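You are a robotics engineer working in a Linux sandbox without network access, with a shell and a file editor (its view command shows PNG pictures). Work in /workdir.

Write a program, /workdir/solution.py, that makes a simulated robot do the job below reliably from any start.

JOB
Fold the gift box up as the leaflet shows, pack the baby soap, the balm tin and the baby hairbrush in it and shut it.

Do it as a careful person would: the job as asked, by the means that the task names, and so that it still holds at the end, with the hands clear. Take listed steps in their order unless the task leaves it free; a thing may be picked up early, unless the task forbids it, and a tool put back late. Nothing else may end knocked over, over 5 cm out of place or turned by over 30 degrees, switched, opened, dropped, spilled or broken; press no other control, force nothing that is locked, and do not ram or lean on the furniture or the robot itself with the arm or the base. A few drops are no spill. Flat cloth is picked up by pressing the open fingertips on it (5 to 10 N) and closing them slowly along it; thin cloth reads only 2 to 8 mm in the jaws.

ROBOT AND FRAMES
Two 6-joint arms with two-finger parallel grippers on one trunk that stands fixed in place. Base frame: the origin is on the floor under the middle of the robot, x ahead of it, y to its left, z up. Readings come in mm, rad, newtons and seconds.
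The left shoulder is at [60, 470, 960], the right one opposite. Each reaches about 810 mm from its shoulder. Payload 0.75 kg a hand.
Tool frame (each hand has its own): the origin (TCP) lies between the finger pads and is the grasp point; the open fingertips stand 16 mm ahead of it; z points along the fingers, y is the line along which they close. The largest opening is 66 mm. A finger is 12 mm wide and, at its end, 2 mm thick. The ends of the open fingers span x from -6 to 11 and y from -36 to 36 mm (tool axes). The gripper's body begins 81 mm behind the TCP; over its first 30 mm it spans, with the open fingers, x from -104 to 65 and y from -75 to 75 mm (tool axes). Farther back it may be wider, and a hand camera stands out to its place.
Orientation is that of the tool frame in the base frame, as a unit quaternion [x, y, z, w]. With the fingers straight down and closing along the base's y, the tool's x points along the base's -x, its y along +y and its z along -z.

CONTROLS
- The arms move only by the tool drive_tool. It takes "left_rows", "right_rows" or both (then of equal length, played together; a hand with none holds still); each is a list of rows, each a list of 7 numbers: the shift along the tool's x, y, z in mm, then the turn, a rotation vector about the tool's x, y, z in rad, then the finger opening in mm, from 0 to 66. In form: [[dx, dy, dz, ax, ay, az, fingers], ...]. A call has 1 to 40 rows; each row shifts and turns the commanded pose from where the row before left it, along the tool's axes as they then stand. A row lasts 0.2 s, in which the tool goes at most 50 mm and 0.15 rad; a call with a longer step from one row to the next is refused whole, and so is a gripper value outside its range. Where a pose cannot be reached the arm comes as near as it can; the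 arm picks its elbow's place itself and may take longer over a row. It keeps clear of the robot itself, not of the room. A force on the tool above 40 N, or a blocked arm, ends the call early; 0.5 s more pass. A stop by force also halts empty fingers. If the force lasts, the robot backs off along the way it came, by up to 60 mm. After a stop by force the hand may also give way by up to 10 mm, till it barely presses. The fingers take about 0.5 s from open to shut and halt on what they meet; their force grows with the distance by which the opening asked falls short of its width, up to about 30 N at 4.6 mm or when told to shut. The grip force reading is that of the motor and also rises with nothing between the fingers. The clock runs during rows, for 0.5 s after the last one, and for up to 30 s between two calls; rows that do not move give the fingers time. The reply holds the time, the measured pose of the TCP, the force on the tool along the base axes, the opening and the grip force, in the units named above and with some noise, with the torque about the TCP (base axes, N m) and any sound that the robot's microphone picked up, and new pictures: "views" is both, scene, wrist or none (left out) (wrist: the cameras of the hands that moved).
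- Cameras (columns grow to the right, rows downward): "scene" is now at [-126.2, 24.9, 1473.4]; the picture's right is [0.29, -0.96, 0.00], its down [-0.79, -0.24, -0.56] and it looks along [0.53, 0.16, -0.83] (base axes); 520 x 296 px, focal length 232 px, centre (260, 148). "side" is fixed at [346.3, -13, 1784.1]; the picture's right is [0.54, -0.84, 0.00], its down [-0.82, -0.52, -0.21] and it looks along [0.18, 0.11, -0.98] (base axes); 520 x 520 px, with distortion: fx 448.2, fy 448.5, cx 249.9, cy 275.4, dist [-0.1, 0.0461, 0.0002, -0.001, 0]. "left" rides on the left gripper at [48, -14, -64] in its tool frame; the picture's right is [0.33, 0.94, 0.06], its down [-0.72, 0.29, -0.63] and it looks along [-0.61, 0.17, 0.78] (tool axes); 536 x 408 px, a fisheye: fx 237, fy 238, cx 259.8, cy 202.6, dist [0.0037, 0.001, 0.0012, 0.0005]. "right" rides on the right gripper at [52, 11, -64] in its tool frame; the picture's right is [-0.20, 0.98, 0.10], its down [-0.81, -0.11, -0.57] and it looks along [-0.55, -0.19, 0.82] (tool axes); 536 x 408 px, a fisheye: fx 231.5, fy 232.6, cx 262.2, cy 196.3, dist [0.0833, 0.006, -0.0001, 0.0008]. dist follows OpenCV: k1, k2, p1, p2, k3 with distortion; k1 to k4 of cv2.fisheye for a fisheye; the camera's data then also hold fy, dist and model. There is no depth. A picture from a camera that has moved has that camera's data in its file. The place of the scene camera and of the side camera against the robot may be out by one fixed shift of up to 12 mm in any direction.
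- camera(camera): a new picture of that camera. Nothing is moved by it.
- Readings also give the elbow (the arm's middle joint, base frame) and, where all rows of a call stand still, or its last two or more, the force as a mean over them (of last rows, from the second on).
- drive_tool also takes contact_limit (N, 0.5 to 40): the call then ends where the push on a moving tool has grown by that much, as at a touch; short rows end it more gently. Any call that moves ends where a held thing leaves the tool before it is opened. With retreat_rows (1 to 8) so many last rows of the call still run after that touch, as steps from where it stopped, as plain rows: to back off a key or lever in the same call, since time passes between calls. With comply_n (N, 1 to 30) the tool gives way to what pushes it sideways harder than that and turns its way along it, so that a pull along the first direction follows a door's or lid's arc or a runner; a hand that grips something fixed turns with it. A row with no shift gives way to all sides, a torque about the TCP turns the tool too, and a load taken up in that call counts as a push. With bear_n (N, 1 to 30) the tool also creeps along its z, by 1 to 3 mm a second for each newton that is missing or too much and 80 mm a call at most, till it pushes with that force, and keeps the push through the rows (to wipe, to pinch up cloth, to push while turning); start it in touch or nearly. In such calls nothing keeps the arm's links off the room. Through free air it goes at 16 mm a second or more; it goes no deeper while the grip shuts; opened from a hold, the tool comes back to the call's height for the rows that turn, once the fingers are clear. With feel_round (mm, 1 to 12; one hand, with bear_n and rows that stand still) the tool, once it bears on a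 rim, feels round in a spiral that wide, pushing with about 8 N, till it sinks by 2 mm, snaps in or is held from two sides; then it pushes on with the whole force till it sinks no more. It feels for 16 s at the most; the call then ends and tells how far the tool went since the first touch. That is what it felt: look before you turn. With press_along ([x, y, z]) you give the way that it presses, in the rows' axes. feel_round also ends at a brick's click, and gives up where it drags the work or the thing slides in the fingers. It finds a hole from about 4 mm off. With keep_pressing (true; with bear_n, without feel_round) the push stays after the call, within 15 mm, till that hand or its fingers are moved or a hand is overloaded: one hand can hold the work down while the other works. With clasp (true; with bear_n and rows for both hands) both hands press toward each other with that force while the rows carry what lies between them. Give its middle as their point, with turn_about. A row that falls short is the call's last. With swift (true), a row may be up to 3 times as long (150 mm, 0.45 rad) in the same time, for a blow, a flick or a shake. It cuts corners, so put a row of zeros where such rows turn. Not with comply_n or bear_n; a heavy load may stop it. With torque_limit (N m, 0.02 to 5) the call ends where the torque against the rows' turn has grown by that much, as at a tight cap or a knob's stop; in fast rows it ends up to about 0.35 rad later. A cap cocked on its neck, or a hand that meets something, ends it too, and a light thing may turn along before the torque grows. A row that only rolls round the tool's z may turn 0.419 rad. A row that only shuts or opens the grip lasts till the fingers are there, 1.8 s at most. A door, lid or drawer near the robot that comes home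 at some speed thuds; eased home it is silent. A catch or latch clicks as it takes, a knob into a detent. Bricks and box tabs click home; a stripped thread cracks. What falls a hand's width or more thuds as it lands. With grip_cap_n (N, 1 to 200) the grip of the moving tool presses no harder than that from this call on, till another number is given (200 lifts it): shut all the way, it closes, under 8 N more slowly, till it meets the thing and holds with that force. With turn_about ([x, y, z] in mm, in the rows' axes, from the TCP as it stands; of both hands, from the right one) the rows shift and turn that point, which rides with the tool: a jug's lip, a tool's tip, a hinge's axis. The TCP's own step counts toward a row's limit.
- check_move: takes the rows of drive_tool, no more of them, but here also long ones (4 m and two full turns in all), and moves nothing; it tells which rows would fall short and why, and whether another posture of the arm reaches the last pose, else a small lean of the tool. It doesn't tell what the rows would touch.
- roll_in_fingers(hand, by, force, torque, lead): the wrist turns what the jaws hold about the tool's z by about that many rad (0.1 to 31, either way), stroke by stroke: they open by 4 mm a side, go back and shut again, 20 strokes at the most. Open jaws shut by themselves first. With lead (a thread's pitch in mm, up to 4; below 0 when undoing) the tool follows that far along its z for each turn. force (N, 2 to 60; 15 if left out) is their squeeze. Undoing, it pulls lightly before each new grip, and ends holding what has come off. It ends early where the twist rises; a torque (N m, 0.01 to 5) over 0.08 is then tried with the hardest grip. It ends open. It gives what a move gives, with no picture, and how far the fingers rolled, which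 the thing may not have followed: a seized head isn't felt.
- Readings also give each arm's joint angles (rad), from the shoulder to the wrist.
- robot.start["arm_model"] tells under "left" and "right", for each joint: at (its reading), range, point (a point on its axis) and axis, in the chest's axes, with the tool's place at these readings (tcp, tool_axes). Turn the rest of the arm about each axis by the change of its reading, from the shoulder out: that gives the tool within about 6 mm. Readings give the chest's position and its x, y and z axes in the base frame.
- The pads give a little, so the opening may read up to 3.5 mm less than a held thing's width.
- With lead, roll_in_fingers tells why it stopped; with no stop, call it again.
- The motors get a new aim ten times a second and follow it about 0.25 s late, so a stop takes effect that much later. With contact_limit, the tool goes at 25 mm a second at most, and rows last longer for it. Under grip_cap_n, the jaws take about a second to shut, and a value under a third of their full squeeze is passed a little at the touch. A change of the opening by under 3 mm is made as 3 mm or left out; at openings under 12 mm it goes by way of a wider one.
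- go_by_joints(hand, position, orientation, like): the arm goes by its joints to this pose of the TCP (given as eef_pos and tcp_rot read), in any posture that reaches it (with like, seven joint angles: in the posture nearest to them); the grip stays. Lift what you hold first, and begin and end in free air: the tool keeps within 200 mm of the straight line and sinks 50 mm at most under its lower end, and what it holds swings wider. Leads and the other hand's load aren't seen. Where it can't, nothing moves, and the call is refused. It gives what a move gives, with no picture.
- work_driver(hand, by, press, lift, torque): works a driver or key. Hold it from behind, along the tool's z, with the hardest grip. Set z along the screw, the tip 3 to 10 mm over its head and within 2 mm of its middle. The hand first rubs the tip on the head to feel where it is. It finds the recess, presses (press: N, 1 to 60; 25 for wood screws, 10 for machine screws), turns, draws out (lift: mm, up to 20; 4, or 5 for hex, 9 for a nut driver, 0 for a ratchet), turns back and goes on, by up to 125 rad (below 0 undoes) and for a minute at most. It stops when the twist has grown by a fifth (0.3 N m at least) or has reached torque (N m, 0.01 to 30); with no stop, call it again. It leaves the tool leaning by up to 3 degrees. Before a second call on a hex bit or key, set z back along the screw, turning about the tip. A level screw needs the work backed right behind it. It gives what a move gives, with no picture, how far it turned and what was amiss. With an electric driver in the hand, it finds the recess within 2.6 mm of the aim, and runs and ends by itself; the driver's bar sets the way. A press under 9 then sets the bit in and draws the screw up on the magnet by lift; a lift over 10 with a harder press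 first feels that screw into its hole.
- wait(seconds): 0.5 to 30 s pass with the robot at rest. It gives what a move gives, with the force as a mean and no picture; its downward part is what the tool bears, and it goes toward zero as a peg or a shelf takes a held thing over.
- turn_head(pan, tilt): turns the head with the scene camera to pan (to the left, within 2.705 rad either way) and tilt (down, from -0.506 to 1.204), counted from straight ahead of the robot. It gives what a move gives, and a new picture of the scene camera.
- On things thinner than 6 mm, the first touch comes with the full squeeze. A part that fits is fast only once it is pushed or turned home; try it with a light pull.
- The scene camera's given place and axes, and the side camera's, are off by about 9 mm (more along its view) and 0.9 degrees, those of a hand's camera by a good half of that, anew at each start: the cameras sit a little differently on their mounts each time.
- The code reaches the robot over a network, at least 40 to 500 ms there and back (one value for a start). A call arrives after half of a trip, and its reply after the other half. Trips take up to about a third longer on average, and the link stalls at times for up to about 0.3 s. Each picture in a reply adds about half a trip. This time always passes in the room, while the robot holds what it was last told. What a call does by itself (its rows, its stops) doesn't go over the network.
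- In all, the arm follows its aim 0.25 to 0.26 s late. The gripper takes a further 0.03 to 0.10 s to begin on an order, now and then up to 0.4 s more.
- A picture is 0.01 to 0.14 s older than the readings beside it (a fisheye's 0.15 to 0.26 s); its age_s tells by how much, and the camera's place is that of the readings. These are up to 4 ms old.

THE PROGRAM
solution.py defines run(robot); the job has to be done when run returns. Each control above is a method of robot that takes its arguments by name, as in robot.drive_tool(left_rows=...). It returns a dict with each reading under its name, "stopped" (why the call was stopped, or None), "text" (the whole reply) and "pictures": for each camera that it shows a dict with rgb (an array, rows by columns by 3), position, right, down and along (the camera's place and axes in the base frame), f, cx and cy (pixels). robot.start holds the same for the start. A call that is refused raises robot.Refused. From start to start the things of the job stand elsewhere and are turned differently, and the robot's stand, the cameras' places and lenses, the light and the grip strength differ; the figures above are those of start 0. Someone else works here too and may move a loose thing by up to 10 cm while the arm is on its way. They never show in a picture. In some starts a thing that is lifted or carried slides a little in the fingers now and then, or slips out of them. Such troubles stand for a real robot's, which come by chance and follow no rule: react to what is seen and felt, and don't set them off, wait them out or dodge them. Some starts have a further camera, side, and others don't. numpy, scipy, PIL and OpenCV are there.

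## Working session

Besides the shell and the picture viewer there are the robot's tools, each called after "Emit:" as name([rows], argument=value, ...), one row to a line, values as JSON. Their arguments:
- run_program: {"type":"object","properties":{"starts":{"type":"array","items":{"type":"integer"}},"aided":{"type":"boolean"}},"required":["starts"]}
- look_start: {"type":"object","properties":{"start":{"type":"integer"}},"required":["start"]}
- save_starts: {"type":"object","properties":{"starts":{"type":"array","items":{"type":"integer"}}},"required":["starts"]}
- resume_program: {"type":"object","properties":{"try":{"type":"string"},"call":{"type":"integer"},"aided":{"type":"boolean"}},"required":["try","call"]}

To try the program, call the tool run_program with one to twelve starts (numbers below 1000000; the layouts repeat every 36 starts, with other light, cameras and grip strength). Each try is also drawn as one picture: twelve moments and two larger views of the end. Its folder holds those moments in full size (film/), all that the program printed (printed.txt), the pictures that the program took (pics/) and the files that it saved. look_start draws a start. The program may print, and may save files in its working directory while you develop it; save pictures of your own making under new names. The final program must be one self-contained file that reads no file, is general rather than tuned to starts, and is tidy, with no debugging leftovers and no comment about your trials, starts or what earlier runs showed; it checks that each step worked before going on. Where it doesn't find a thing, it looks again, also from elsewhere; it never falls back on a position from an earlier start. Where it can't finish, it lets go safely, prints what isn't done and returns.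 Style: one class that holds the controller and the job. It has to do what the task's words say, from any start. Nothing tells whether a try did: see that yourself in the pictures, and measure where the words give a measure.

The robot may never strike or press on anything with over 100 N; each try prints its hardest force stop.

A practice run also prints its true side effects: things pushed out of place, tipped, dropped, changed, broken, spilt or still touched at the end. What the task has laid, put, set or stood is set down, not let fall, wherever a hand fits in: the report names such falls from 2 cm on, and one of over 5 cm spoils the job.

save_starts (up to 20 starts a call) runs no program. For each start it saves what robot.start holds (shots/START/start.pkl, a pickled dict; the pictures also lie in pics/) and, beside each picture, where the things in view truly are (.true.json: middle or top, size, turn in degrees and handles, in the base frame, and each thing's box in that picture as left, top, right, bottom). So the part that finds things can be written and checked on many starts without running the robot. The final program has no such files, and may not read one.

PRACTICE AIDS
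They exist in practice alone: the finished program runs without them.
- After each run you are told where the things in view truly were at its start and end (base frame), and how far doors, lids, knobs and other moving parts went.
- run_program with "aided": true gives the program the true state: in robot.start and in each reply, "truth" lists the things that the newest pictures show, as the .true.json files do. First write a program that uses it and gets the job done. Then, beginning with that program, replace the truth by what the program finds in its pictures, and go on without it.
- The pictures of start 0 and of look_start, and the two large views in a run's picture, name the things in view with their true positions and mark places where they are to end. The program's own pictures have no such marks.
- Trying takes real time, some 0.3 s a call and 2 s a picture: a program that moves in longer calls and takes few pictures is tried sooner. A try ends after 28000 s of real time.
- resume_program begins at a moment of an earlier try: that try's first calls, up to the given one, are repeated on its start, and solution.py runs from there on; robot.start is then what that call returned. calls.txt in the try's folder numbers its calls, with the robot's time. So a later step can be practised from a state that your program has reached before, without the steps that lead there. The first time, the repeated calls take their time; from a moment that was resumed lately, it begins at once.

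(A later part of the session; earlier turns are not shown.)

```bash
cd /workdir && cat src/g_pack.py src/h_job.py src/aid.py
```

```text
    # ---- Carrying the loose things

    def overview(self, view, name):
        return self.sightings(view, name, np.array([480, 0, self.pose[2]]), (300, 620), 4, headings(name, 15))

    def find_things(self, view):
        """Look over the table for the things that are not packed."""
        for name in SIZES:
            for score, thing in self.overview(view, name)[:1] if name not in self.packed else ():
                if score > 0.5 or name not in self.things:
                    self.things[name] = thing

    def spot(self, view, name, place):
        """Whether a hand's view shows a thing at or near a place. The thing is then known as seen there."""
        self.things.pop(name, None)
        for _, rough in self.sightings(view, name, place, (150, 150), 3, headings(name, 10))[:1]:
            for score, thing in self.sightings(view, name, rough.centre, (90, 90), 1.5, rough.heading + np.arange(-6, 7, 2))[:1]:
                if score > 0.5:
                    self.things[name] = thing
        return name in self.things

    def close_look(self, name, place):
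        centre = self.in_box(place)
        if not self.spot(self.hand_view(centre + 190 * Z, centre + 50 * RING), name, place):
            raise Setback(f"no {name} is seen at {place[:2].round()}")

    def search(self, name, *places):
        """Look closely for a thing: at these places, where the head sees something like it, and in and round the box."""
        likely = [thing.centre for _, thing in self.overview(self.head_view(), name)[:2]]
        hidden = self.pose[:3] + np.array(list(product((0, 170, -170), (0, 230), [10]))) @ spin(Z, self.pose[3]).T
        if not any(self.attempt(self.close_look, name, place) for place in (*places, *likely, *hidden)):
            raise Setback(f"the {name} is not to be found")

    def grasps(self, name):
        """For each hand and each tilt of it, the best (cost, way) to take a thing."""
        thing, options = self.things[name], []
        centre, heading = self.in_box(thing.centre), thing.heading - np.degrees(self.pose[3])
        sways = (0, 10, 18, 25, 31, 37) if name == "brush" else (0, 8, 14)
        for about, lean, sway in product(range(0, 360, 30 if name == "tin" else 180), range(-45, 46, 9), {*sways, *np.negative(sways)}):
            rot = pointing(heading + about, lean, sway)
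            height = overhang(rot) + GRIP_WIDTH[name] / 2 * abs(rot[2, 1]) + 2.5 * (name != "brush")
            tip = np.r_[centre[:2], GRIP_HEIGHT[name]] + rot[:, 2] * (height - GRIP_HEIGHT[name]) / rot[2, 2]
            grasp = Way(tip, rot, min(66.0, GRIP_WIDTH[name] + 24))
            options.append(((lean / 25) ** 2 + (sway / 10) ** 2, [shifted(grasp, 40 * Z), grasp], (lean, sway)))
        del self.things[name]
        best = {arm: {tilt: (cost, ways[1]) for cost, (_, ways, tilt), _ in self.rate(arm, options, self.standing())[::-1]}
                for arm in ARMS}
        self.things[name] = thing
        return best

    def plan_carry(self, name, places, arms=ARMS):
        """The best (cost, arm, grasp, release, thing as laid) that take a thing to one of these places (cost, thing)."""
        grasps, thing, plans = self.grasps(name), self.things.pop(name), []
        for arm in arms:
            near = sorted((place for place in places if np.linalg.norm(place[1].centre - SHOULDER[arm]) < 720), key=lambda p: p[0])
            options = []
            for (cost, grasp), (own, laid) in product(grasps[arm].values(), near[:60] + near[60::19]):
                rot = turn(Z, laid.heading - thing.heading)
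                tip = rot @ (grasp.tip - self.in_box(thing.centre)) + self.in_box(laid.centre)
                release = Way(tip, rot @ grasp.rot, GRIP_WIDTH[name] + 12)
                options.append((cost + own, [shifted(release, 70 * Z), release], (grasp, release, laid)))
            plans += [(cost, arm, *option[2]) for cost, option, _ in self.rate(arm, options, self.standing())[:1]]
        self.things[name] = thing
        if not plans:
            raise Setback(f"the {name} is out of reach")
        return min(plans, key=lambda plan: plan[0])

    def hover(self, name, places):
        """Bring an open hand over a thing and follow it until it is seen to lie as planned."""
        for _ in range(4):
            _, arm, grasp, _, _ = self.plan_carry(name, places)
            self.park(OTHER[arm])
            self.reach(arm, shifted(grasp, 55 * Z)._replace(grip=66.0))
            before = self.things[name].centre
            if not self.spot(self.snap(arm), name, before):
                self.search(name, before)
            if np.linalg.norm(self.things[name].centre - before) < 15:
                self.park(OTHER[arm])
                return self.plan_carry(name, places, [arm])
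        raise Setback(f"the {name} does not lie still")

    def shut_on(self, arm, way, force):
        """Shut the jaws gently, until they stand."""
        for _ in range(8):
            before = self.opening(arm)
            self.move({arm: [way._replace(grip=0.0)] * 4}, grip_cap_n=force)
            if before - self.opening(arm) < 2:
                break
        return self.opening(arm)

    def set_down(self, arm, way, lift, width):
        held = way._replace(grip=0.0)
        self.reach(arm, shifted(held, lift))
        self.settle(arm, within=2.5)
        for ways in ([shifted(held, 12 * Z)], [held._replace(push=-1.5 * Z)]):
            if self.opening(arm) < width / 2:
                raise Setback("the thing has slipped out of the fingers")
            self.move({arm: ways}, pace=12)
        self.carrying = None
        self.move({arm: [way._replace(grip=min(66.0, width + 14))] * 3}, grip_cap_n=200)
        self.withdraw(arm, by=80)

    def carry(self, name, places):
        _, arm, grasp, release, laid = self.hover(name, places)
        lift, raised = (72 if self.standing() else 40) * Z, abs(grasp.rot[2, 1]) * (grasp.grip - GRIP_WIDTH[name]) / 2 * Z
        self.reach(arm, shifted(grasp, 55 * Z))
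        self.move({arm: [shifted(grasp, raised + 28 * Z)]})
        self.settle(arm, within=2)
        self.move({arm: [shifted(grasp, raised)]}, pace=10)
        width = self.shut_on(arm, grasp._replace(push=-1.5 * Z), 9)
        del self.things[name]
        self.packed.discard(name)
        if not -13 < width - GRIP_WIDTH[name] < 8:
            raise Setback(f"the {name} is not in the hand")
        self.carrying = arm
        try:
            self.move({arm: [shifted(grasp, by)._replace(grip=0.0) for by in (15 * Z, lift)]}, pace=15)
            self.set_down(arm, release, lift, width)
        except Setback:
            if self.carrying and self.shut_on(arm, self.here(arm), 9) > width / 2:
                self.withdraw(arm, by=40)
                self.set_down(arm, grasp, lift, width)
            raise
        finally:
            self.carrying = None
        self.things[name] = laid

    def places(self, name, centres, turns):
        """A thing as it would lie at these centres and headings, its outlines, and its room from the other things."""
        laid = [Thing(centre + SIZES[name][2] / 2 * Z, heading, np.array(SIZES[name])) for centre, heading in product(centres, turns)]
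        outlines = np.array([outline_of(thing)[::2] for thing in laid])
        gaps = [distance_to(thing, outlines) for other, thing in self.things.items() if other != name]
        return laid, outlines, np.min([cKDTree(self.leaflet).query(outlines)[0], *gaps], axis=(0, 2))

    def room_from(self, poses, points):
        return np.min([card_distance(points, panel_frames(pose, self.angles)) for pose in poses], axis=(0, -1))

    def places_aside(self, name, poses):
        """Free places on the table; the better the clearer of these poses of the box and the nearer the right hand."""
        centres = level_grid(np.array([470, -250, self.pose[2] - 1]), (220, 280), 20).reshape(-1, 3)
        laid, outlines, room = self.places(name, centres[self.on_table(centres) > 35], range(0, 360, 45))
        edge, in_way = self.on_table(outlines).min(1), self.room_from(poses, outlines)
        costs = crowding(edge) + crowding(room - 5) + crowding(self.room_from([self.pose], outlines) - 5)
        costs += np.interp(in_way, (20, 28, 70), (40, 6, 0)) + np.linalg.norm(outlines.mean(1)[:, :2] - [400, -360], axis=1) / 40
        return [place for place in zip(costs, laid) if np.isfinite(place[0])]

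    def clear_way(self, poses, room=14):
        """Put aside what would lie close to the box in these poses."""
        for _ in range(8):
            in_way = [name for name, thing in self.things.items()
                      if name not in self.packed and self.room_from(poses, outline_of(thing)) < room]
            if not in_way:
                return
            name = min(in_way, key=lambda name: self.things[name].centre[1])
            self.attempt(self.carry, name, self.places_aside(name, poses))
            self.find_things(self.head_view())
        raise Setback("there is no room for the box")

    def inset(self, outlines):
        """How far outlines lie within the part of the floor that the wings and the flap leave free, along x and y."""
        return (FREE_FLOOR[1] - abs(self.in_box(outlines)[..., :2] - FREE_FLOOR[0])).min(-2)

    def places_inside(self, name):
        """Free places in the box; the better the farther in a corner, while there is more to pack."""
        centres = self.pose[:3] + level_grid(np.r_[FREE_FLOOR[0], CARD / 2], (56, 56), 4).reshape(-1, 3) @ spin(Z, self.pose[3]).T
        laid, outlines, room = self.places(name, centres, np.degrees(self.pose[3]) + np.arange(0, 360, 30 if name == "tin" else 90))
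        inset, more = self.inset(outlines), len(SIZES) - len(self.packed | {name})
        costs = np.where(inset.min(1) < 0, np.inf, crowding(2 * room - 5) + more * inset.sum(1) / 4)
        return [place for place in zip(costs, laid) if np.isfinite(place[0])]

    def plan_pack(self, _):
        corner = [(cost, [Way(np.full(3, 45.0), rot)], None) for rot, cost in zip(ANY_TURNS, ANY_COSTS)]
        return self.choose(corner, self.standing(), ["right"])

    def pack(self, _, name):
        """Take a thing into the box, or nearer to the right hand where no hand reaches both."""
        if name not in self.things:
            self.search(name)
        self.carry(name, self.places_inside(name) + [(cost + 60, laid) for cost, laid in self.places_aside(name, [self.pose])])

    def check_contents(self):
        """See whether the things that should be in the open box lie well there."""
        inside = [name for name, thing in self.things.items() if name in self.packed or self.inset(outline_of(thing)).min() > -30]
        if inside and self.angles["back wall"] + self.angles["lid"] < 70:
            view = self.hand_view(200 * Z, 70 * RING)
            self.things = {name: thing for name, thing in self.things.items() if name not in inside}
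            for name in 2 * inside:                           # each stands out better once the others are known
                if name not in self.things:
                    self.spot(view, name, self.pose[:3])
            self.packed = {name for name, thing in self.things.items() if self.inset(outline_of(thing)).min() > -8}

    # ---- The job

    def survey(self):
        """Find the box, the table and the leaflet, and calibrate from a safe height."""
        for arm in ARMS:
            self.view_of(arm, self.robot.start["pictures"][arm])
        self.drive({arm: [(q, 66.0, ZERO, np.zeros(6)) for q in self.route(arm, [PARKED])] for arm in ARMS})
        self.robot.turn_head(pan=0.12, tilt=0.88)
        view = self.snap("scene")
        if self.find_box(view) < 0.25:
            raise Setback("the box is not to be seen")
        self.find_leaflet(view)
        self.calibrate(4, [280])
        self.find_leaflet(view)
        self.find_table(view)
        self.find_things(self.head_view())
        self.margin = 0.0

    def arrange(self):
        """Bring the box to where both hands reach it, with room round it."""
        poses, costs = self.berths()
        goal = poses[costs.argmin()]
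        around = [goal + [x, y, 0, 0] for x, y in product((-25, 25), (-20, 20))]
        self.clear_way([*np.linspace(self.pose, goal, 6), *around])
        self.slide_box(goal)

    def let_go(self):
        """Free the hands from whatever they touch, and lift them."""
        for arm in ARMS:
            here = self.here(arm)
            self.move({arm: [here._replace(grip=min(66.0, self.opening(arm) + 16 * (self.opening(arm) > 1)))] * 3}, grip_cap_n=200)
        for arm in sorted(ARMS, key=lambda arm: -self.tip_in_box(arm)[2]):
            if self.tip_in_box(arm)[2] < 130:
                self.withdraw(arm)

    def attempt(self, action, *details):
        """Whether an action goes through; after a setback the hands are freed."""
        for first in (True, False, False, False):
            try:
                action(*details) if first else self.let_go()
                return first
            except (Setback, self.robot.Refused) as setback:
                print("Setback:", str(setback).split("(the")[0])
        return False

    def bite_step(self, name):
        return Step(f"fold the {name}", self.plan_bite, self.bite, (name, self.tries[f"fold the {name}"]), (name,))

    def wall_step(self):
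        """The next step for the side walls, their ears and the front wall."""
        angle, chain = self.angles, ("front wall", *EARS)
        rolled = angle["front wall"] > 82
        if rolled and self.clicks >= 2:
            return None
        if rolled:
            x = (0, 47, -47)[self.tries["press the tabs home"] % 3]
            return Step("press the tabs home", self.plan_crest, self.press_crest, (x,), chain)
        self.clicks = 0
        for side, ears in EARS.items():
            if angle[side] < 50:
                return self.bite_step(side)
            tries = self.tries[title := f"set the {side} upright"]
            if angle[side] < (95, 88, 86, 0)[tries] and max(angle[ear] for ear in ears) < 25:
                return Step(title, self.plan_side, self.fold_side, (side, 157 + 2 * tries), (side, *ears))
        for side, ear in ((side, ear) for side in EARS for ear in EARS[side]):
            tries = self.tries[title := f"fold the {ear}"]
            if angle[ear] < (86 if tries < 3 and angle["front wall"] < 30 else 72):
                return Step(title, self.plan_ear, self.fold_ear, (ear, 169 + 2 * tries), (side, ear))
        if self.front_edge()[1] < 8:
            return self.bite_step("inner wall")
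        if angle["front wall"] < 30:
            return Step("raise the front wall", self.plan_rise, self.raise_front, (), chain)
        for side in EARS:
            if angle[side] < 87 and self.tries[f"true the {side}"] < 3:
                return Step(f"true the {side}", self.plan_true, self.true_side, (side,), (side,))
        return Step("roll the inner wall in", self.plan_roll, self.roll_front, (), chain)

    def lid_step(self):
        """The next step for the lid and what goes under it."""
        angle = self.angles
        if angle["back wall"] + angle["lid"] > 175:
            return None
        for name, enough in (("right wing", 92), ("left wing", 92), ("flap", 42)):
            if angle[name] < enough and angle["back wall"] < 10:
                return self.bite_step(name)
        if angle["back wall"] < 16:
            return Step("raise the back wall", self.plan_lift, self.lift_lid, (), ("back wall",))
        for name in PACKING_ORDER:
            if name not in self.packed:
                return Step(f"pack the {name}", self.plan_pack, self.pack, (name,), ())
        return Step("shut the lid", self.plan_shut, self.shut_lid, (), ("back wall", "flap"))

    def do(self, step):
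        self.bring_within_reach(step)
        self.clear_way([self.pose], 20)
        step.act(step.plan(*step.details), *step.details)

    def fold_and_pack(self):
        """Do what the box still needs, measuring it after every step."""
        while step := self.wall_step() or self.lid_step():
            if self.tries[step.title] >= (14 if step.act == self.bite else 5):
                raise Setback(f"could not {step.title}")
            self.tries[step.title] += 1
            self.attempt(self.do, step)
            self.insist(self.look, *step.moved)

    def insist(self, action, *details):
        if not any(self.attempt(action, *details) for _ in range(3)):
            raise Setback(f"could not {action.__name__}")

    def work(self):
        """Do the job, or as much of it as can be done, and leave the hands clear."""
        try:
            self.insist(self.survey)
            self.insist(self.arrange)
            self.insist(self.calibrate, 8, [150, 220])
            self.fold_and_pack()
            print("The box is folded, packed and shut.")
        except Setback as setback:
            left = ["fold the walls"] * bool(self.wall_step()) + [f"pack the {name}" for name in SIZES if name not in self.packed]
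            print(f"Giving up: {setback}. Not done: {', '.join(left + ['shut the lid'])}.")
        for arm in ARMS:
            self.attempt(self.park, arm)

import pickle, time, copy, builtins, glob
np.set_printoptions(precision=2, suppress=True, linewidth=200)
class Logged:
    def __init__(s, robot): s.robot=robot; s.start=robot.start; s.Refused=robot.Refused; s.log=[dict(tag='start',r=robot.start)]; s.base=0
    def __getattr__(s, name):
        def call(**k):
            r=getattr(s.robot,name)(**k); s.log.append(dict(tag=name,r=r))
            if name=='drive_tool':
                if r['stopped']: print('   !',s.base+len(s.log)-1,r['stopped'][11:].replace('the force on the tool passed its limit at ','').split(';')[0].split('(the')[0])
                for l in r['text'].split('\n'):
                    if 'reach' in l or 'heard' in l: print('   !',s.base+len(s.log)-1,l[:160])
            return r
        return call
def tname(n): return n[9:].replace('lid wing','wing').replace('lid flap','flap')
def short(n): return ''.join(w[0] for w in n.split()) if ' ' in n else n
I=lambda a,f='%.0f':','.join(f%x for x in a)
NAMES=dict(soap='baby soap',tin='balm tin',brush='baby hairbrush')
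class Aided(GiftBoxJob):
    verbose=False;cheat=False
    def __init__(s, robot, resume=None):
        super().__init__(Logged(robot));s.T={}
        if resume:
            L=pickle.load(open(glob.glob(f'/workdir/runs/{resume[0]}*')[0]+'/log.pkl','rb'))
            s.restore([e for e in L if e.get('call')==resume[1]][-1]);s.robot.base=resume[1]
            for e in L: s.lens.update({n:{k:v for k,v in p.items() if k!='rgb'} for n,p in e['r'].get('pictures',{}).items()})
    def restore(s,e):
        s.__dict__.update(copy.deepcopy(e['state']));s.cost=[0];s.things={k:Thing(*t) for k,t in s.things.items()}
    def n(s): return s.robot.base+len(s.robot.log)-1
    def state(s): return {**copy.deepcopy({k:v for k,v in s.__dict__.items() if k not in('robot','things','blind','verbose','cheat','loud','last_step')}),'blind':dict(s.blind),'things':{k:tuple(t) for k,t in s.things.items()}}
    def mark(s, tag): s.robot.log[-1].update(mark=tag,call=s.n(),state=s.state())
    def snap(s,name):
        v=super().snap(name)
        if name=='scene': s.T={}
        s.T.update({t['name']:t for t in s.robot.log[-1]['r'].get('truth') or []});return v
    def move(s,ways,*a,**k):
        super().move(ways,*a,**k)
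        if s.verbose:
            T={}
            for c in [*ways,'scene']: T.update({t['name']:t for t in s.robot.camera(camera=c).get('truth') or []})
            R=spin(Z,s.pose[3])
            print('  ',s.n(),*[f"{a[0]}:({I(s.tip_in_box(a))}) m({I(s.miss(a))}) F({I(np.array(s.reading[a+'_force'])@R)}) w{s.opening(a):.0f}" for a in ways],*[f"{short(tname(n))}={t['now']:.0f}" for n,t in sorted(T.items()) if 'now' in t and abs(t['now']-s.angles[tname(n)])>3])
    def calibrate(s,*a):
        super().calibrate(*a);b=s.T.get('gift box',{'centre':s.pose[:3]})
        print(s.n(),'cal',I(s.pose*[1,1,1,57.3]),'err',I(s.pose[:3]-b['centre']),*[I(np.degrees(s.offsets[a]),'%.1f')+' '+I(s.shift[a]) for a in ARMS],'cpu %.0f'%time.process_time());s.mark('cal')
    def look(s,*a): s.was=s.pose.copy();return super().look(*a)
    def measure(s,views,poses,moved):
        s.robot.log[-1].update(before=s.state(),moved=moved,views=[(v.name,v.picture,v.joints) for v in views]);p=s.was;A=dict(s.angles)
        super().measure(views,poses,moved);T={tname(n):t['now'] for n,t in s.T.items() if 'now' in t}
        print(s.n(),'look',*(['d('+I((s.pose-p)*[1,1,1,57.3])+')'] if abs((s.pose-p)*[1,1,1,150]).max()>3 else []),*[f"{short(n)}={a:.0f}"+(f"/{T[n]:.0f}" if abs(T.get(n,a)-a)>1.5 else '') for n,a in s.angles.items() if abs(T.get(n,a)-a)>3 or abs(a-A[n])>3 or n in moved[:1]])
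        if s.cheat: s.angles.update(T)
        s.mark('look')
    def spot(s,view,name,*a):
        s.robot.log[-1].setdefault('spots',[]).append((s.state(),(view.name,view.picture,view.joints),name,a));ok=super().spot(view,name,*a);t=s.things.get(name);T=s.T.get(NAMES[name]);b=s.T.get('gift box')
        print(s.n(),'see',name,t and I([*t.centre[:2],t.heading]),'%.2f'%s.last,t and T and b and 'err '+I([*(s.in_box(t.centre)-(np.array(T['centre'])-b['centre'])@spin(Z,s.pose[3]))[:2],(t.heading-T['yaw']+180)%360-180][:2+(name!='tin')]) or '');return ok
    def sightings(s,*a):
        r=super().sightings(*a);s.last=r[0][0] if r else 0;return r
    def carry(s,name,places):
        super().carry(name,places);t=s.things[name];print(s.n(),'laid',name,I([*t.centre[:2],t.heading]));s.mark('laid')
    def plan_slide(s,gap):
        r=super().plan_slide(gap);print(s.n(),'slide from',I(s.pose*[1,1,1,57.3]),'gap',I(gap*[1,1,1,57.3]),*[a[0]+'('+I(w[1].tip[:2])+')%.0f'%np.linalg.norm(w[-1].tip-w[1].tip) for a,w in r.items()]);s.mark('slide');return r
    def do(s,step):
        p=step.plan
        def plan(*a):
            r=p(*a);s.cost=r[:2];return r
        if s.last_step and s.tries[s.last_step[0]]>s.last_step[1]: raise SystemError('halt')
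        s.verbose=any(w in step.title for w in s.loud)
        try: super().do(step._replace(plan=plan))
        finally: s.verbose=False;print(s.n(),step.title.replace('fold the ',''),'%.0f'%s.cost[0],*s.cost[1:],end=': ')
    cost=[0];loud=();last_step=None
    def save(s): print('end',s.n(),'cpu %.0f'%time.process_time());pickle.dump(s.robot.log,open('log.pkl','wb'))
_out=open('out.txt','w')
def print(*a,**k): builtins.print(*a,**k,file=_out,flush=True)
```

```bash
cd /workdir && cat src/e_fold.py
```

```text
    # ---- Folding

    def hold_down(self, arm, hold, force):
        """Press shut fingers on something; tell by how much it lies higher than believed."""
        above, down = hold
        self.reach(arm, above)
        self.move({arm: [Way(down.tip + 7 * Z, down.rot)]})
        self.settle(arm, within=2.5)
        self.move({arm: [down._replace(push=-min(force, 9) * Z)]}, pace=4)
        higher = np.clip(self.miss(arm)[2], -3, 4) * Z
        self.move({arm: [shifted(down, higher)._replace(push=-force * Z)]})
        return higher

    def here(self, arm):
        tip, rot = self.fingertips(arm)
        return Way(self.in_box(tip), spin(Z, -self.pose[3]) @ rot, self.grip[arm])

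    def withdraw(self, *arms, by=70.0):
        """Ease off where the hands are, then lift them."""
        self.move({arm: [shifted(self.here(arm), lift * Z) for lift in (0, 10, by)] for arm in arms})

    def plan_bite(self, name, _):
        middle, out, width, places, _ = FLAT_FOLDS[name]
        options = []
        for place, sway, roll in product(places, (-36, -27, -15, 0, 15, 27, 36), (-90, 90)):
            jaws = Jaws(middle + place * np.cross(Z, out), out, pointing(bearing(-out), 0, sway, roll))
            ways = [astride(jaws, *at) for at in ((width - 62, -2, 66), (-35, BITE_TILT, 50), (-44, 25, 20))]
            options.append(((sway / 15) ** 2 + (place / 70) ** 2, [shifted(ways[0], 70 * Z), *ways], jaws))
        return self.choose(options, self.standing(but=[name]))

    def heel(self, arm, jaws):
        """How far out from the crease the inner finger stands."""
        here = self.here(arm)
        across = here.rot[:, 1] * np.sign(here.rot[:, 1] @ jaws.out)
        return (here.tip - self.opening(arm) / 2 * across - jaws.crease) @ jaws.out

    def opening(self, arm):
        return self.reading[arm + "_grip_width"]

    def bite(self, plan, name, tries):
        """With one finger pressing beside the crease, squeeze a panel's edge with the other and roll it over."""
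        (_, arm, (_, _, jaws)), goal = plan, FLAT_FOLDS[name].overbend
        width, angle = FLAT_FOLDS[name].width, self.angles[name] + (name == "inner wall") * self.angles["wall top"]
        edge, height = width * np.cos(np.radians(angle)) + angle / 30, width * np.sin(np.radians(angle))
        level, press = astride(jaws, max(edge - 62, -width - 2), -2.6 if angle < 6 else 1, 66), BITE_PRESS
        self.park(OTHER[arm])
        self.reach(arm, shifted(level, 70 * Z))
        self.move({arm: [shifted(level, (6 + height) * Z)]})
        self.settle(arm)
        if height > 3:
            self.move({arm: [shifted(level, 5 * Z)]}, pace=15)
        self.move({arm: [level, level._replace(push=-press * Z)]}, pace=3)
        if angle < 6:
            for tilt, cap in ((-2.6, 9), (0.5, 11), (6, 13), (15, 14), (24, 14), (BITE_TILT, 13)):
                press += 0.6 * (BITE_PRESS - self.reading[arm + "_force"][2])
                way = astride(jaws, self.heel(arm, jaws), tilt, self.opening(arm) - 3 * (tilt < 0))
                self.move({arm: [way._replace(grip=width - 1, push=-press * Z - 3 * jaws.out)] * (4 if tilt < 0 else 1)},
                          pace=0.7 if tilt > 1 else 1.5, grip_cap_n=cap + 1.5 * (tries % 4))
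                if self.opening(arm) < width + 0.5:
                    break
        else:
            if angle <= 30:
                steps = [(1, 9), (10, 11), (22, 12), (BITE_TILT, 12)]
            else:
                steps = [(1, 9), (15, 16)] + [(BITE_TILT, 20)] * 2 + [(min(BITE_TILT, 185 - goal), 20)] * int(angle > 50)
            for n, (tilt, cap) in enumerate(steps):
                heel, opening = self.heel(arm, jaws), self.opening(arm)
                if angle <= 30 and opening < edge + 0.5:
                    break
                least = max(opening - 13, 19, -heel * np.sin(np.radians(goal)) / np.sin(np.radians(goal - BITE_TILT)) - 3,
                            (edge + 1) * (angle <= 30))
                way = astride(jaws, heel, tilt, max(least, opening - np.interp(angle, (20, 45), (0 if n else 3, 13))))
                self.move({arm: [way._replace(grip=least, push=-press * Z)] * (1 if n else 4)},
                          pace=np.interp(angle, (5, 25), (1.2, 3)), grip_cap_n=cap)
        heel, opening = self.heel(arm, jaws), self.opening(arm)
        ways = [astride(jaws, heel, tilt, wider)._replace(push=-10 * Z) for wider in np.r_[opening:66:5, 66]]
        self.move({arm: [ways[0]._replace(grip=self.grip[arm]), *ways]})
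        self.withdraw(arm)

    def plan_side(self, side, overbend):
        crease, out, options = PANELS[side].hinge, unit(PANELS[side].hinge), []
        sweep = np.r_[self.angles[side] - 14, np.linspace(self.angles[side], 140, 7), np.linspace(140, overbend, 3)[1:]]
        for y, (rot, cost) in product((-35, 0, 35), zip(ANY_TURNS, ANY_COSTS)):
            if rot[:, 2] @ out < 0.4:
                ways = []
                for angle, a in zip(sweep, np.radians(sweep)):
                    radial, ahead = np.cos(a) * out + np.sin(a) * Z, np.cos(a) * Z - np.sin(a) * out
                    ends = np.vstack([finger_section(rot, Z, 9), finger_section(rot, Z, -5)])
                    corner = ends[(ends @ ahead).argmax()]
                    tip = crease + y * Y + (39 - (angle > 115) * corner @ radial) * radial - (corner @ ahead + CARD / 2) * ahead
                    ways.append(Way(tip, rot, 0.0, np.interp(angle, (138, 155), (6, 17)) * ahead * bool(ways)))
                ways = [shifted(ways[0], 13 * out + 50 * Z), shifted(ways[0], 13 * out), *ways[1:]]
                options.append((cost + abs(y) / 50, ways[:2] + ways[4::3], ways))
        return self.pairs(options, [side], lambda arm: self.holds(arm, product(-out[0] * np.array([5, 40]), (-55, 0, 55))))[0]

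    def fold_side(self, plan, *_):
        """Sweep a half-raised side wall far over, while the other hand holds the floor down."""
        _, arm, (_, _, ways), hold = plan
        self.park(arm)
        self.hold_down(OTHER[arm], hold, 18)
        self.reach(arm, ways[0])
        self.settle(arm, within=2.5)
        self.move({arm: ways[1:2]}, pace=15)
        self.move({arm: ways[2:-3]}, pace=7)
        self.track(arm, ways[-3:] + ways[-1:])
        self.move({arm: [way._replace(push=ZERO) for way in ways[-3:-8:-1]]}, pace=8)
        self.withdraw(arm, by=55)
        self.withdraw(OTHER[arm])

    def plan_ear(self, name, overbend):
        side = PANELS[name].parent
        (up, inward), out = self.side_axes(side), unit(PANELS[name].hinge)
        crease, options = PANELS[side].hinge + PANELS[name].hinge + 29 * up, []
        sweep = np.radians(np.linspace(self.angles[name] - 18, overbend, 10))
        for rot, cost in zip(ANY_TURNS, ANY_COSTS):
            ends = np.vstack([finger_section(rot, up, 18), finger_section(rot, up, -5)])
            ways = []
            for a in sweep:
                radial, ahead = np.cos(a) * out + np.sin(a) * inward, np.cos(a) * inward - np.sin(a) * out
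                tip = crease + (38 - ends.mean(0) @ radial) * radial - ((ends @ ahead).max() + CARD / 2) * ahead
                ways.append(Way(tip, rot, 0.0, 1.4 * ahead * bool(ways)))
            ways = [Way(ways[0].tip + 50 * Z, rot), *ways]
            options.append((cost, ways[:2] + ways[4::3], ways))
        return self.pairs(options, [name], lambda arm: self.holds(arm, [(0, -out[1] * y) for y in (30, 55)], side), side)[0]

    def fold_ear(self, plan, *_):
        """Sweep an ear far round, while the other hand holds the floor down and props the side wall."""
        _, arm, (_, _, ways), hold = plan
        self.park(arm)
        self.hold_down(OTHER[arm], hold, 10)
        self.reach(arm, ways[0])
        self.settle(arm, within=2.5)
        self.move({arm: ways[1:2]}, pace=15)
        self.move({arm: ways[2:-1]}, pace=7)
        self.track(arm, ways[-1:] * 2, pace=7)
        self.move({arm: [way._replace(push=ZERO) for way in ways[-2:-7:-1]]}, pace=12)
        self.withdraw(arm, by=55)
        self.withdraw(OTHER[arm])

    def plan_press(self, spots, moving):
        """A hand that comes down with shut fingers across an edge that runs along x, at one of these spots."""
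        options = [(cost + 4 * rank, [Way(spot + (overhang(rot) + height) * Z, rot) for height in (45, 0)], None)
                   for rank, spot in enumerate(spots) for rot, cost in zip(ANY_TURNS, ANY_COSTS)
                   if abs(rot[1, 0]) > 0.85 and abs(rot[2, 0]) < 0.1]
        return self.choose(options, self.standing(but=moving))

    def plan_true(self, side):
        frames, spots = panel_frames(np.zeros(4), self.angles), []
        for ear in EARS[side][::-1]:
            rot, shift = frames[ear]
            edge = shift + rot @ (133.6 * unit(PANELS[side].hinge) + 120 * unit(PANELS[ear].hinge))
            spots.append(np.r_[edge[:2], 45.5])
        return self.plan_press(spots, [side])

    def true_side(self, plan, _):
        """Set a side wall upright by pressing one of its ears down to the floor."""
        _, arm, (_, (above, down), _) = plan
        self.park(OTHER[arm])
        self.reach(arm, above)
        self.move({arm: [shifted(down, 13 * Z)]})
        self.settle(arm)
        self.move({arm: [down._replace(push=-2 * Z)]}, pace=3)
        self.withdraw(arm)

    def plan_front(self, path):
        """A hand that takes its leading fingertip along a path round the front crease, and one that holds the box."""
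        options = []
        for x, sway, roll in product((-35, 0, 35), (-32, -16, 0, 16, 32), (-90, 90)):
            ways = []
            for y, z, lean, grip, *push in path:
                rot = turn(X, lean) @ pointing(90, 0, sway, roll)
                tip = PANELS["front wall"].hinge + [x, y, z + overhang(rot)] - grip / 2 * turn(X, lean) @ Y
                ways.append(Way(tip, rot, grip, np.r_[0, push]))
            ways = [shifted(ways[0], 60 * Z), *ways]
            options.append(((sway / 22) ** 2 + (x / 50) ** 2, ways[-1::-2], ways))
        spots = list(product((-45, -25, 0, 25, 45), (10, 35, 55)))
        return self.pairs(options, FRONT, lambda arm: [h for h in self.holds(arm, spots) if h[1][0].rot[2, 2] < -0.78])[0]

    def begin_front(self, plan, force):
        _, arm, (_, _, ways), hold = plan
        self.park(arm)
        self.hold_down(OTHER[arm], hold, force)
        self.reach(arm, ways[0])
        self.move({arm: ways[1:2]}, grip_cap_n=200)
        self.settle(arm, within=2)
        return arm, ways[2:]

    def front_edge(self):
        rot, shift = panel_frames(np.zeros(4), self.angles)["inner wall"]
        return (shift + rot @ [0, -195, 0] - PANELS["front wall"].hinge)[1:]

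    def plan_rise(self):
        y, z = self.front_edge()
        below = min(z - 1.5, 12)
        path = [(y - 14, z - below, 28, 0, 0, 0), (y - 1, z - below, 28, 0, 4, 0)]
        for a in np.radians(np.arange(bearing([-y, z]) + 14, 108, 12)):
            path.append((-92 * np.cos(a) - 2, 92 * np.sin(a) - below, 28, 0, np.interp(a, (0.4, 1), (5, 2)), 0))
        return self.plan_front(path)

    def raise_front(self, plan):
        """Take the inner wall's edge on a fingertip round the front crease."""
        arm, ways = self.begin_front(plan, 16)
        for way in ways:
            self.track(arm, [way])
        self.move({arm: [shifted(way, 15 * Z)._replace(push=ZERO) for way in ways[-2:-5:-1]]})
        self.withdraw(arm, by=40)
        self.withdraw(OTHER[arm])

    def plan_roll(self):
        y, z = self.front_edge()
        arc = np.radians(np.linspace(self.angles["front wall"] + 8, 86, 4))
        path = [(y - 16, 66 * np.sin(arc[0]), 30, 44, 0, 0)] + [(-66 * np.cos(a), 66 * np.sin(a), 30, 44, 2, 0) for a in arc]
        return self.plan_front(path + TUCK_PATH)

    def roll_front(self, plan):
        """One finger takes the inner wall over the ears and down, while the other backs the front wall."""
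        arm, ways = self.begin_front(plan, 17)
        for way in ways:
            self.track(arm, [way])
        for grip in (19, 13, 7, 0):
            way = shifted(ways[-1], (max(grip + 4, 9) - ways[-1].grip) / 2 * Y)
            self.move({arm: [way._replace(grip=grip, push=ZERO)] * 3})
        base = self.here(arm)
        self.move({arm: [base._replace(push=-9 * Y)] * 2})
        for grip in (13, 17, 21, 25):
            way = shifted(base, -(grip - 8.4) / 2 * Y)._replace(grip=grip, push=-9 * Y)
            self.move({arm: [way] * 3})
        for force in range(8, -7, -1):
            self.move({arm: [way._replace(push=-force * Y)] * 8})
        self.move({arm: [self.here(arm)._replace(grip=66.0)] * 4}, grip_cap_n=200)
        self.withdraw(arm)
        self.withdraw(OTHER[arm])

    def plan_crest(self, x):
        return self.plan_press([np.array([x, -86, WALL + CARD])], FRONT)

    def press_crest(self, plan, _):
        """Press the rolled wall's crest, so that its tabs go into their slots."""
        _, arm, (_, (above, down), _) = plan
        self.park(OTHER[arm])
        self.hold_down(arm, (above, down), 5)
        for force in (5, 12, 19, 26, 31):
            self.move({arm: [down._replace(push=-force * Z)]})
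        self.withdraw(arm)

    # ---- The lid

    def plan_lift(self):
        options, hinge = [], PANELS["back wall"].hinge
        for x, (goal, lean), sway, roll in product((-78, 78), ((86, 30), (76, 20), (64, 8)), (-8, 4, 16), (0, 180)):
            ways = [Way(hinge + turn(X, back) @ [x, 116, 24],
                        turn(X, lean * back / goal) @ pointing(90, 0, sway * np.sign(-x), roll))
                    for back in np.linspace(self.angles["back wall"], goal, 9)]
            grasp = ways[0]._replace(grip=36.0)
            options.append(((86 - goal) / 4 + (sway / 12 - 0.3) ** 2, [shifted(grasp, 60 * Z), grasp, *ways[2::3]], ways))
        return self.pairs(options, ["back wall"], lambda arm: self.holds(arm, list(product((-40, 0, 40), (-45, -25)))))[0]

    def lift_lid(self, plan):
        """Pinch a wing lightly, so that it can pivot, and lift the lid, which folds the back wall up."""
        _, arm, (_, (above, grasp, *_), ways), hold = plan
        self.park(arm)
        self.hold_down(OTHER[arm], hold, 16)
        self.reach(arm, above)
        self.settle(arm, within=2.5)
        self.move({arm: [grasp]}, pace=15)
        self.move({arm: ways[:1] * 6}, grip_cap_n=9)
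        self.move({arm: [way._replace(push=np.cross(X, unit(way.tip - 91.5 * Y)) * 1.5) for way in ways[1:]]}, pace=8)
        self.move({arm: ways[-2:-6:-1]}, pace=12)
        inward = -np.sign(grasp.tip[0]) * X
        self.move({arm: [shifted(ways[-5], by * inward)._replace(grip=30.0) for by in (8, 19, 19, 0)]}, grip_cap_n=200)
        self.move({arm: [shifted(self.here(arm), [0, -30, 50])]})
        self.withdraw(arm)
        self.withdraw(OTHER[arm])

    def behind_lid(self, rot, x, back, lid):
        """The way that has shut fingers against the lid's far edge or its outer face."""
        axes, shift = panel_frames(np.zeros(4), {"back wall": back, "lid": lid})["lid"]
        edge, inward = shift + axes @ [x, 315.9, 0], axes[:, 2]
        tip = edge - np.interp(back + lid, (110, 142, 160), (25, 117, 114)) * axes[:, 1]
        if back + lid < 90:
            below = min(25, edge[2] - overhang(rot) - 2)
            tip = edge - below * Z - finger_section(rot, Z, below)[:, 1].min() * Y
        depth = ((tip - edge + finger_section(rot, Z, -9)) @ inward).max() + CARD / 2
        return Way(tip - max(depth, 0) * inward, rot, 0.0, 1.2 * inward)

    def tucks(self, arm):
        """Options for taking the flap's edge on a finger in over the front wall's crest."""
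        rot, shift = panel_frames(np.zeros(4), {**self.angles, "back wall": 90, "lid": 70})["flap"]
        edge, options = shift + rot @ (356 * Y), []
        for sway, (roll, lean) in product((-30, -15, 0, 15, 30), ((180, 22), (90, 27), (-90, 27))):
            rot = turn(X, lean) @ pointing(90, 0, sway, roll)
            face = finger_section(rot, Z, 14)[:, 1].max()
            start, end = edge - [0, face + 9, 14], np.array([0, -77 - face, WALL + 5 + overhang(rot)])
            ways = [Way(start + [0, -45, 25], rot), Way(end, rot, 0.0, 4 * Y), Way(start, rot), Way(start + 9 * Y, rot, 0.0, 2 * Y)]
            options.append(((sway / 22) ** 2 + (abs(roll) == 90), ways, None))
        return options

    def plan_shut(self):
        back, lid = self.angles["back wall"], self.angles["lid"]
        path = [(a, lid) for a in np.linspace(back, 90, 5)] + [(90, a) for a in (*np.linspace(lid, 36, 4)[1:], 44, 52, 61, 70, 84, 91)]
        options = []
        for sway, roll in product((-30, -15, 0, 15, 30), (90, -90)):
            ways = []
            for at in path:
                tilt = turn(X, -np.interp(sum(at), (60, 120), (38, 28)))
                way = self.behind_lid(tilt @ pointing(-90, 0, sway, roll), 0, *at)
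                ways.append(shifted(way, 33 * tilt @ Y)._replace(grip=66.0))
            start = shifted(ways[0], 45 * Y)._replace(push=ZERO)
            ways = [shifted(start, 90 * Z), start, *ways]
            options.append(((sway / 22) ** 2, ways[-1::-2], ways))
        return self.pairs(options, ["back wall"], self.tucks)[0]

    def shut_lid(self, plan):
        """One hand swings the lid over; the other holds the box, and then guides the flap in."""
        _, arm, (_, _, ways), (ready, tucked, *approach) = plan
        other = OTHER[arm]
        self.park(arm)
        crest = Way(np.array([0, -88, WALL + CARD / 2 + overhang(ready.rot)]), ready.rot)
        self.hold_down(other, (shifted(crest, 60 * Z), crest), 14)
        self.move({other: [crest._replace(push=3 * Y - 14 * Z)]})
        self.reach(arm, ways[0])
        self.move({arm: ways[1:2]})
        self.move({arm: ways[2:-6]}, pace=10)
        self.withdraw(other, by=25)
        self.move({other: [ready]})
        for way in ways[-6:-2]:
            self.move({arm: [way]}, pace=10)
        self.track(arm, ways[-3:-2] * 2)
        self.move({other: approach[:1]})
        self.settle(other, within=2)
        self.move({other: [approach[1], tucked]}, pace=4)
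        self.move({arm: [ways[-2]._replace(push=-10 * Z)]}, pace=3)
        self.move({other: [Way(tucked.tip + [0, -20, 8], tucked.rot), ready]})
        self.move({arm: [ways[-1]._replace(push=-16 * Z)]}, pace=3)
        self.move({arm: [shifted(self.here(arm), [0, 10, 10])]})
        self.withdraw(arm)
```

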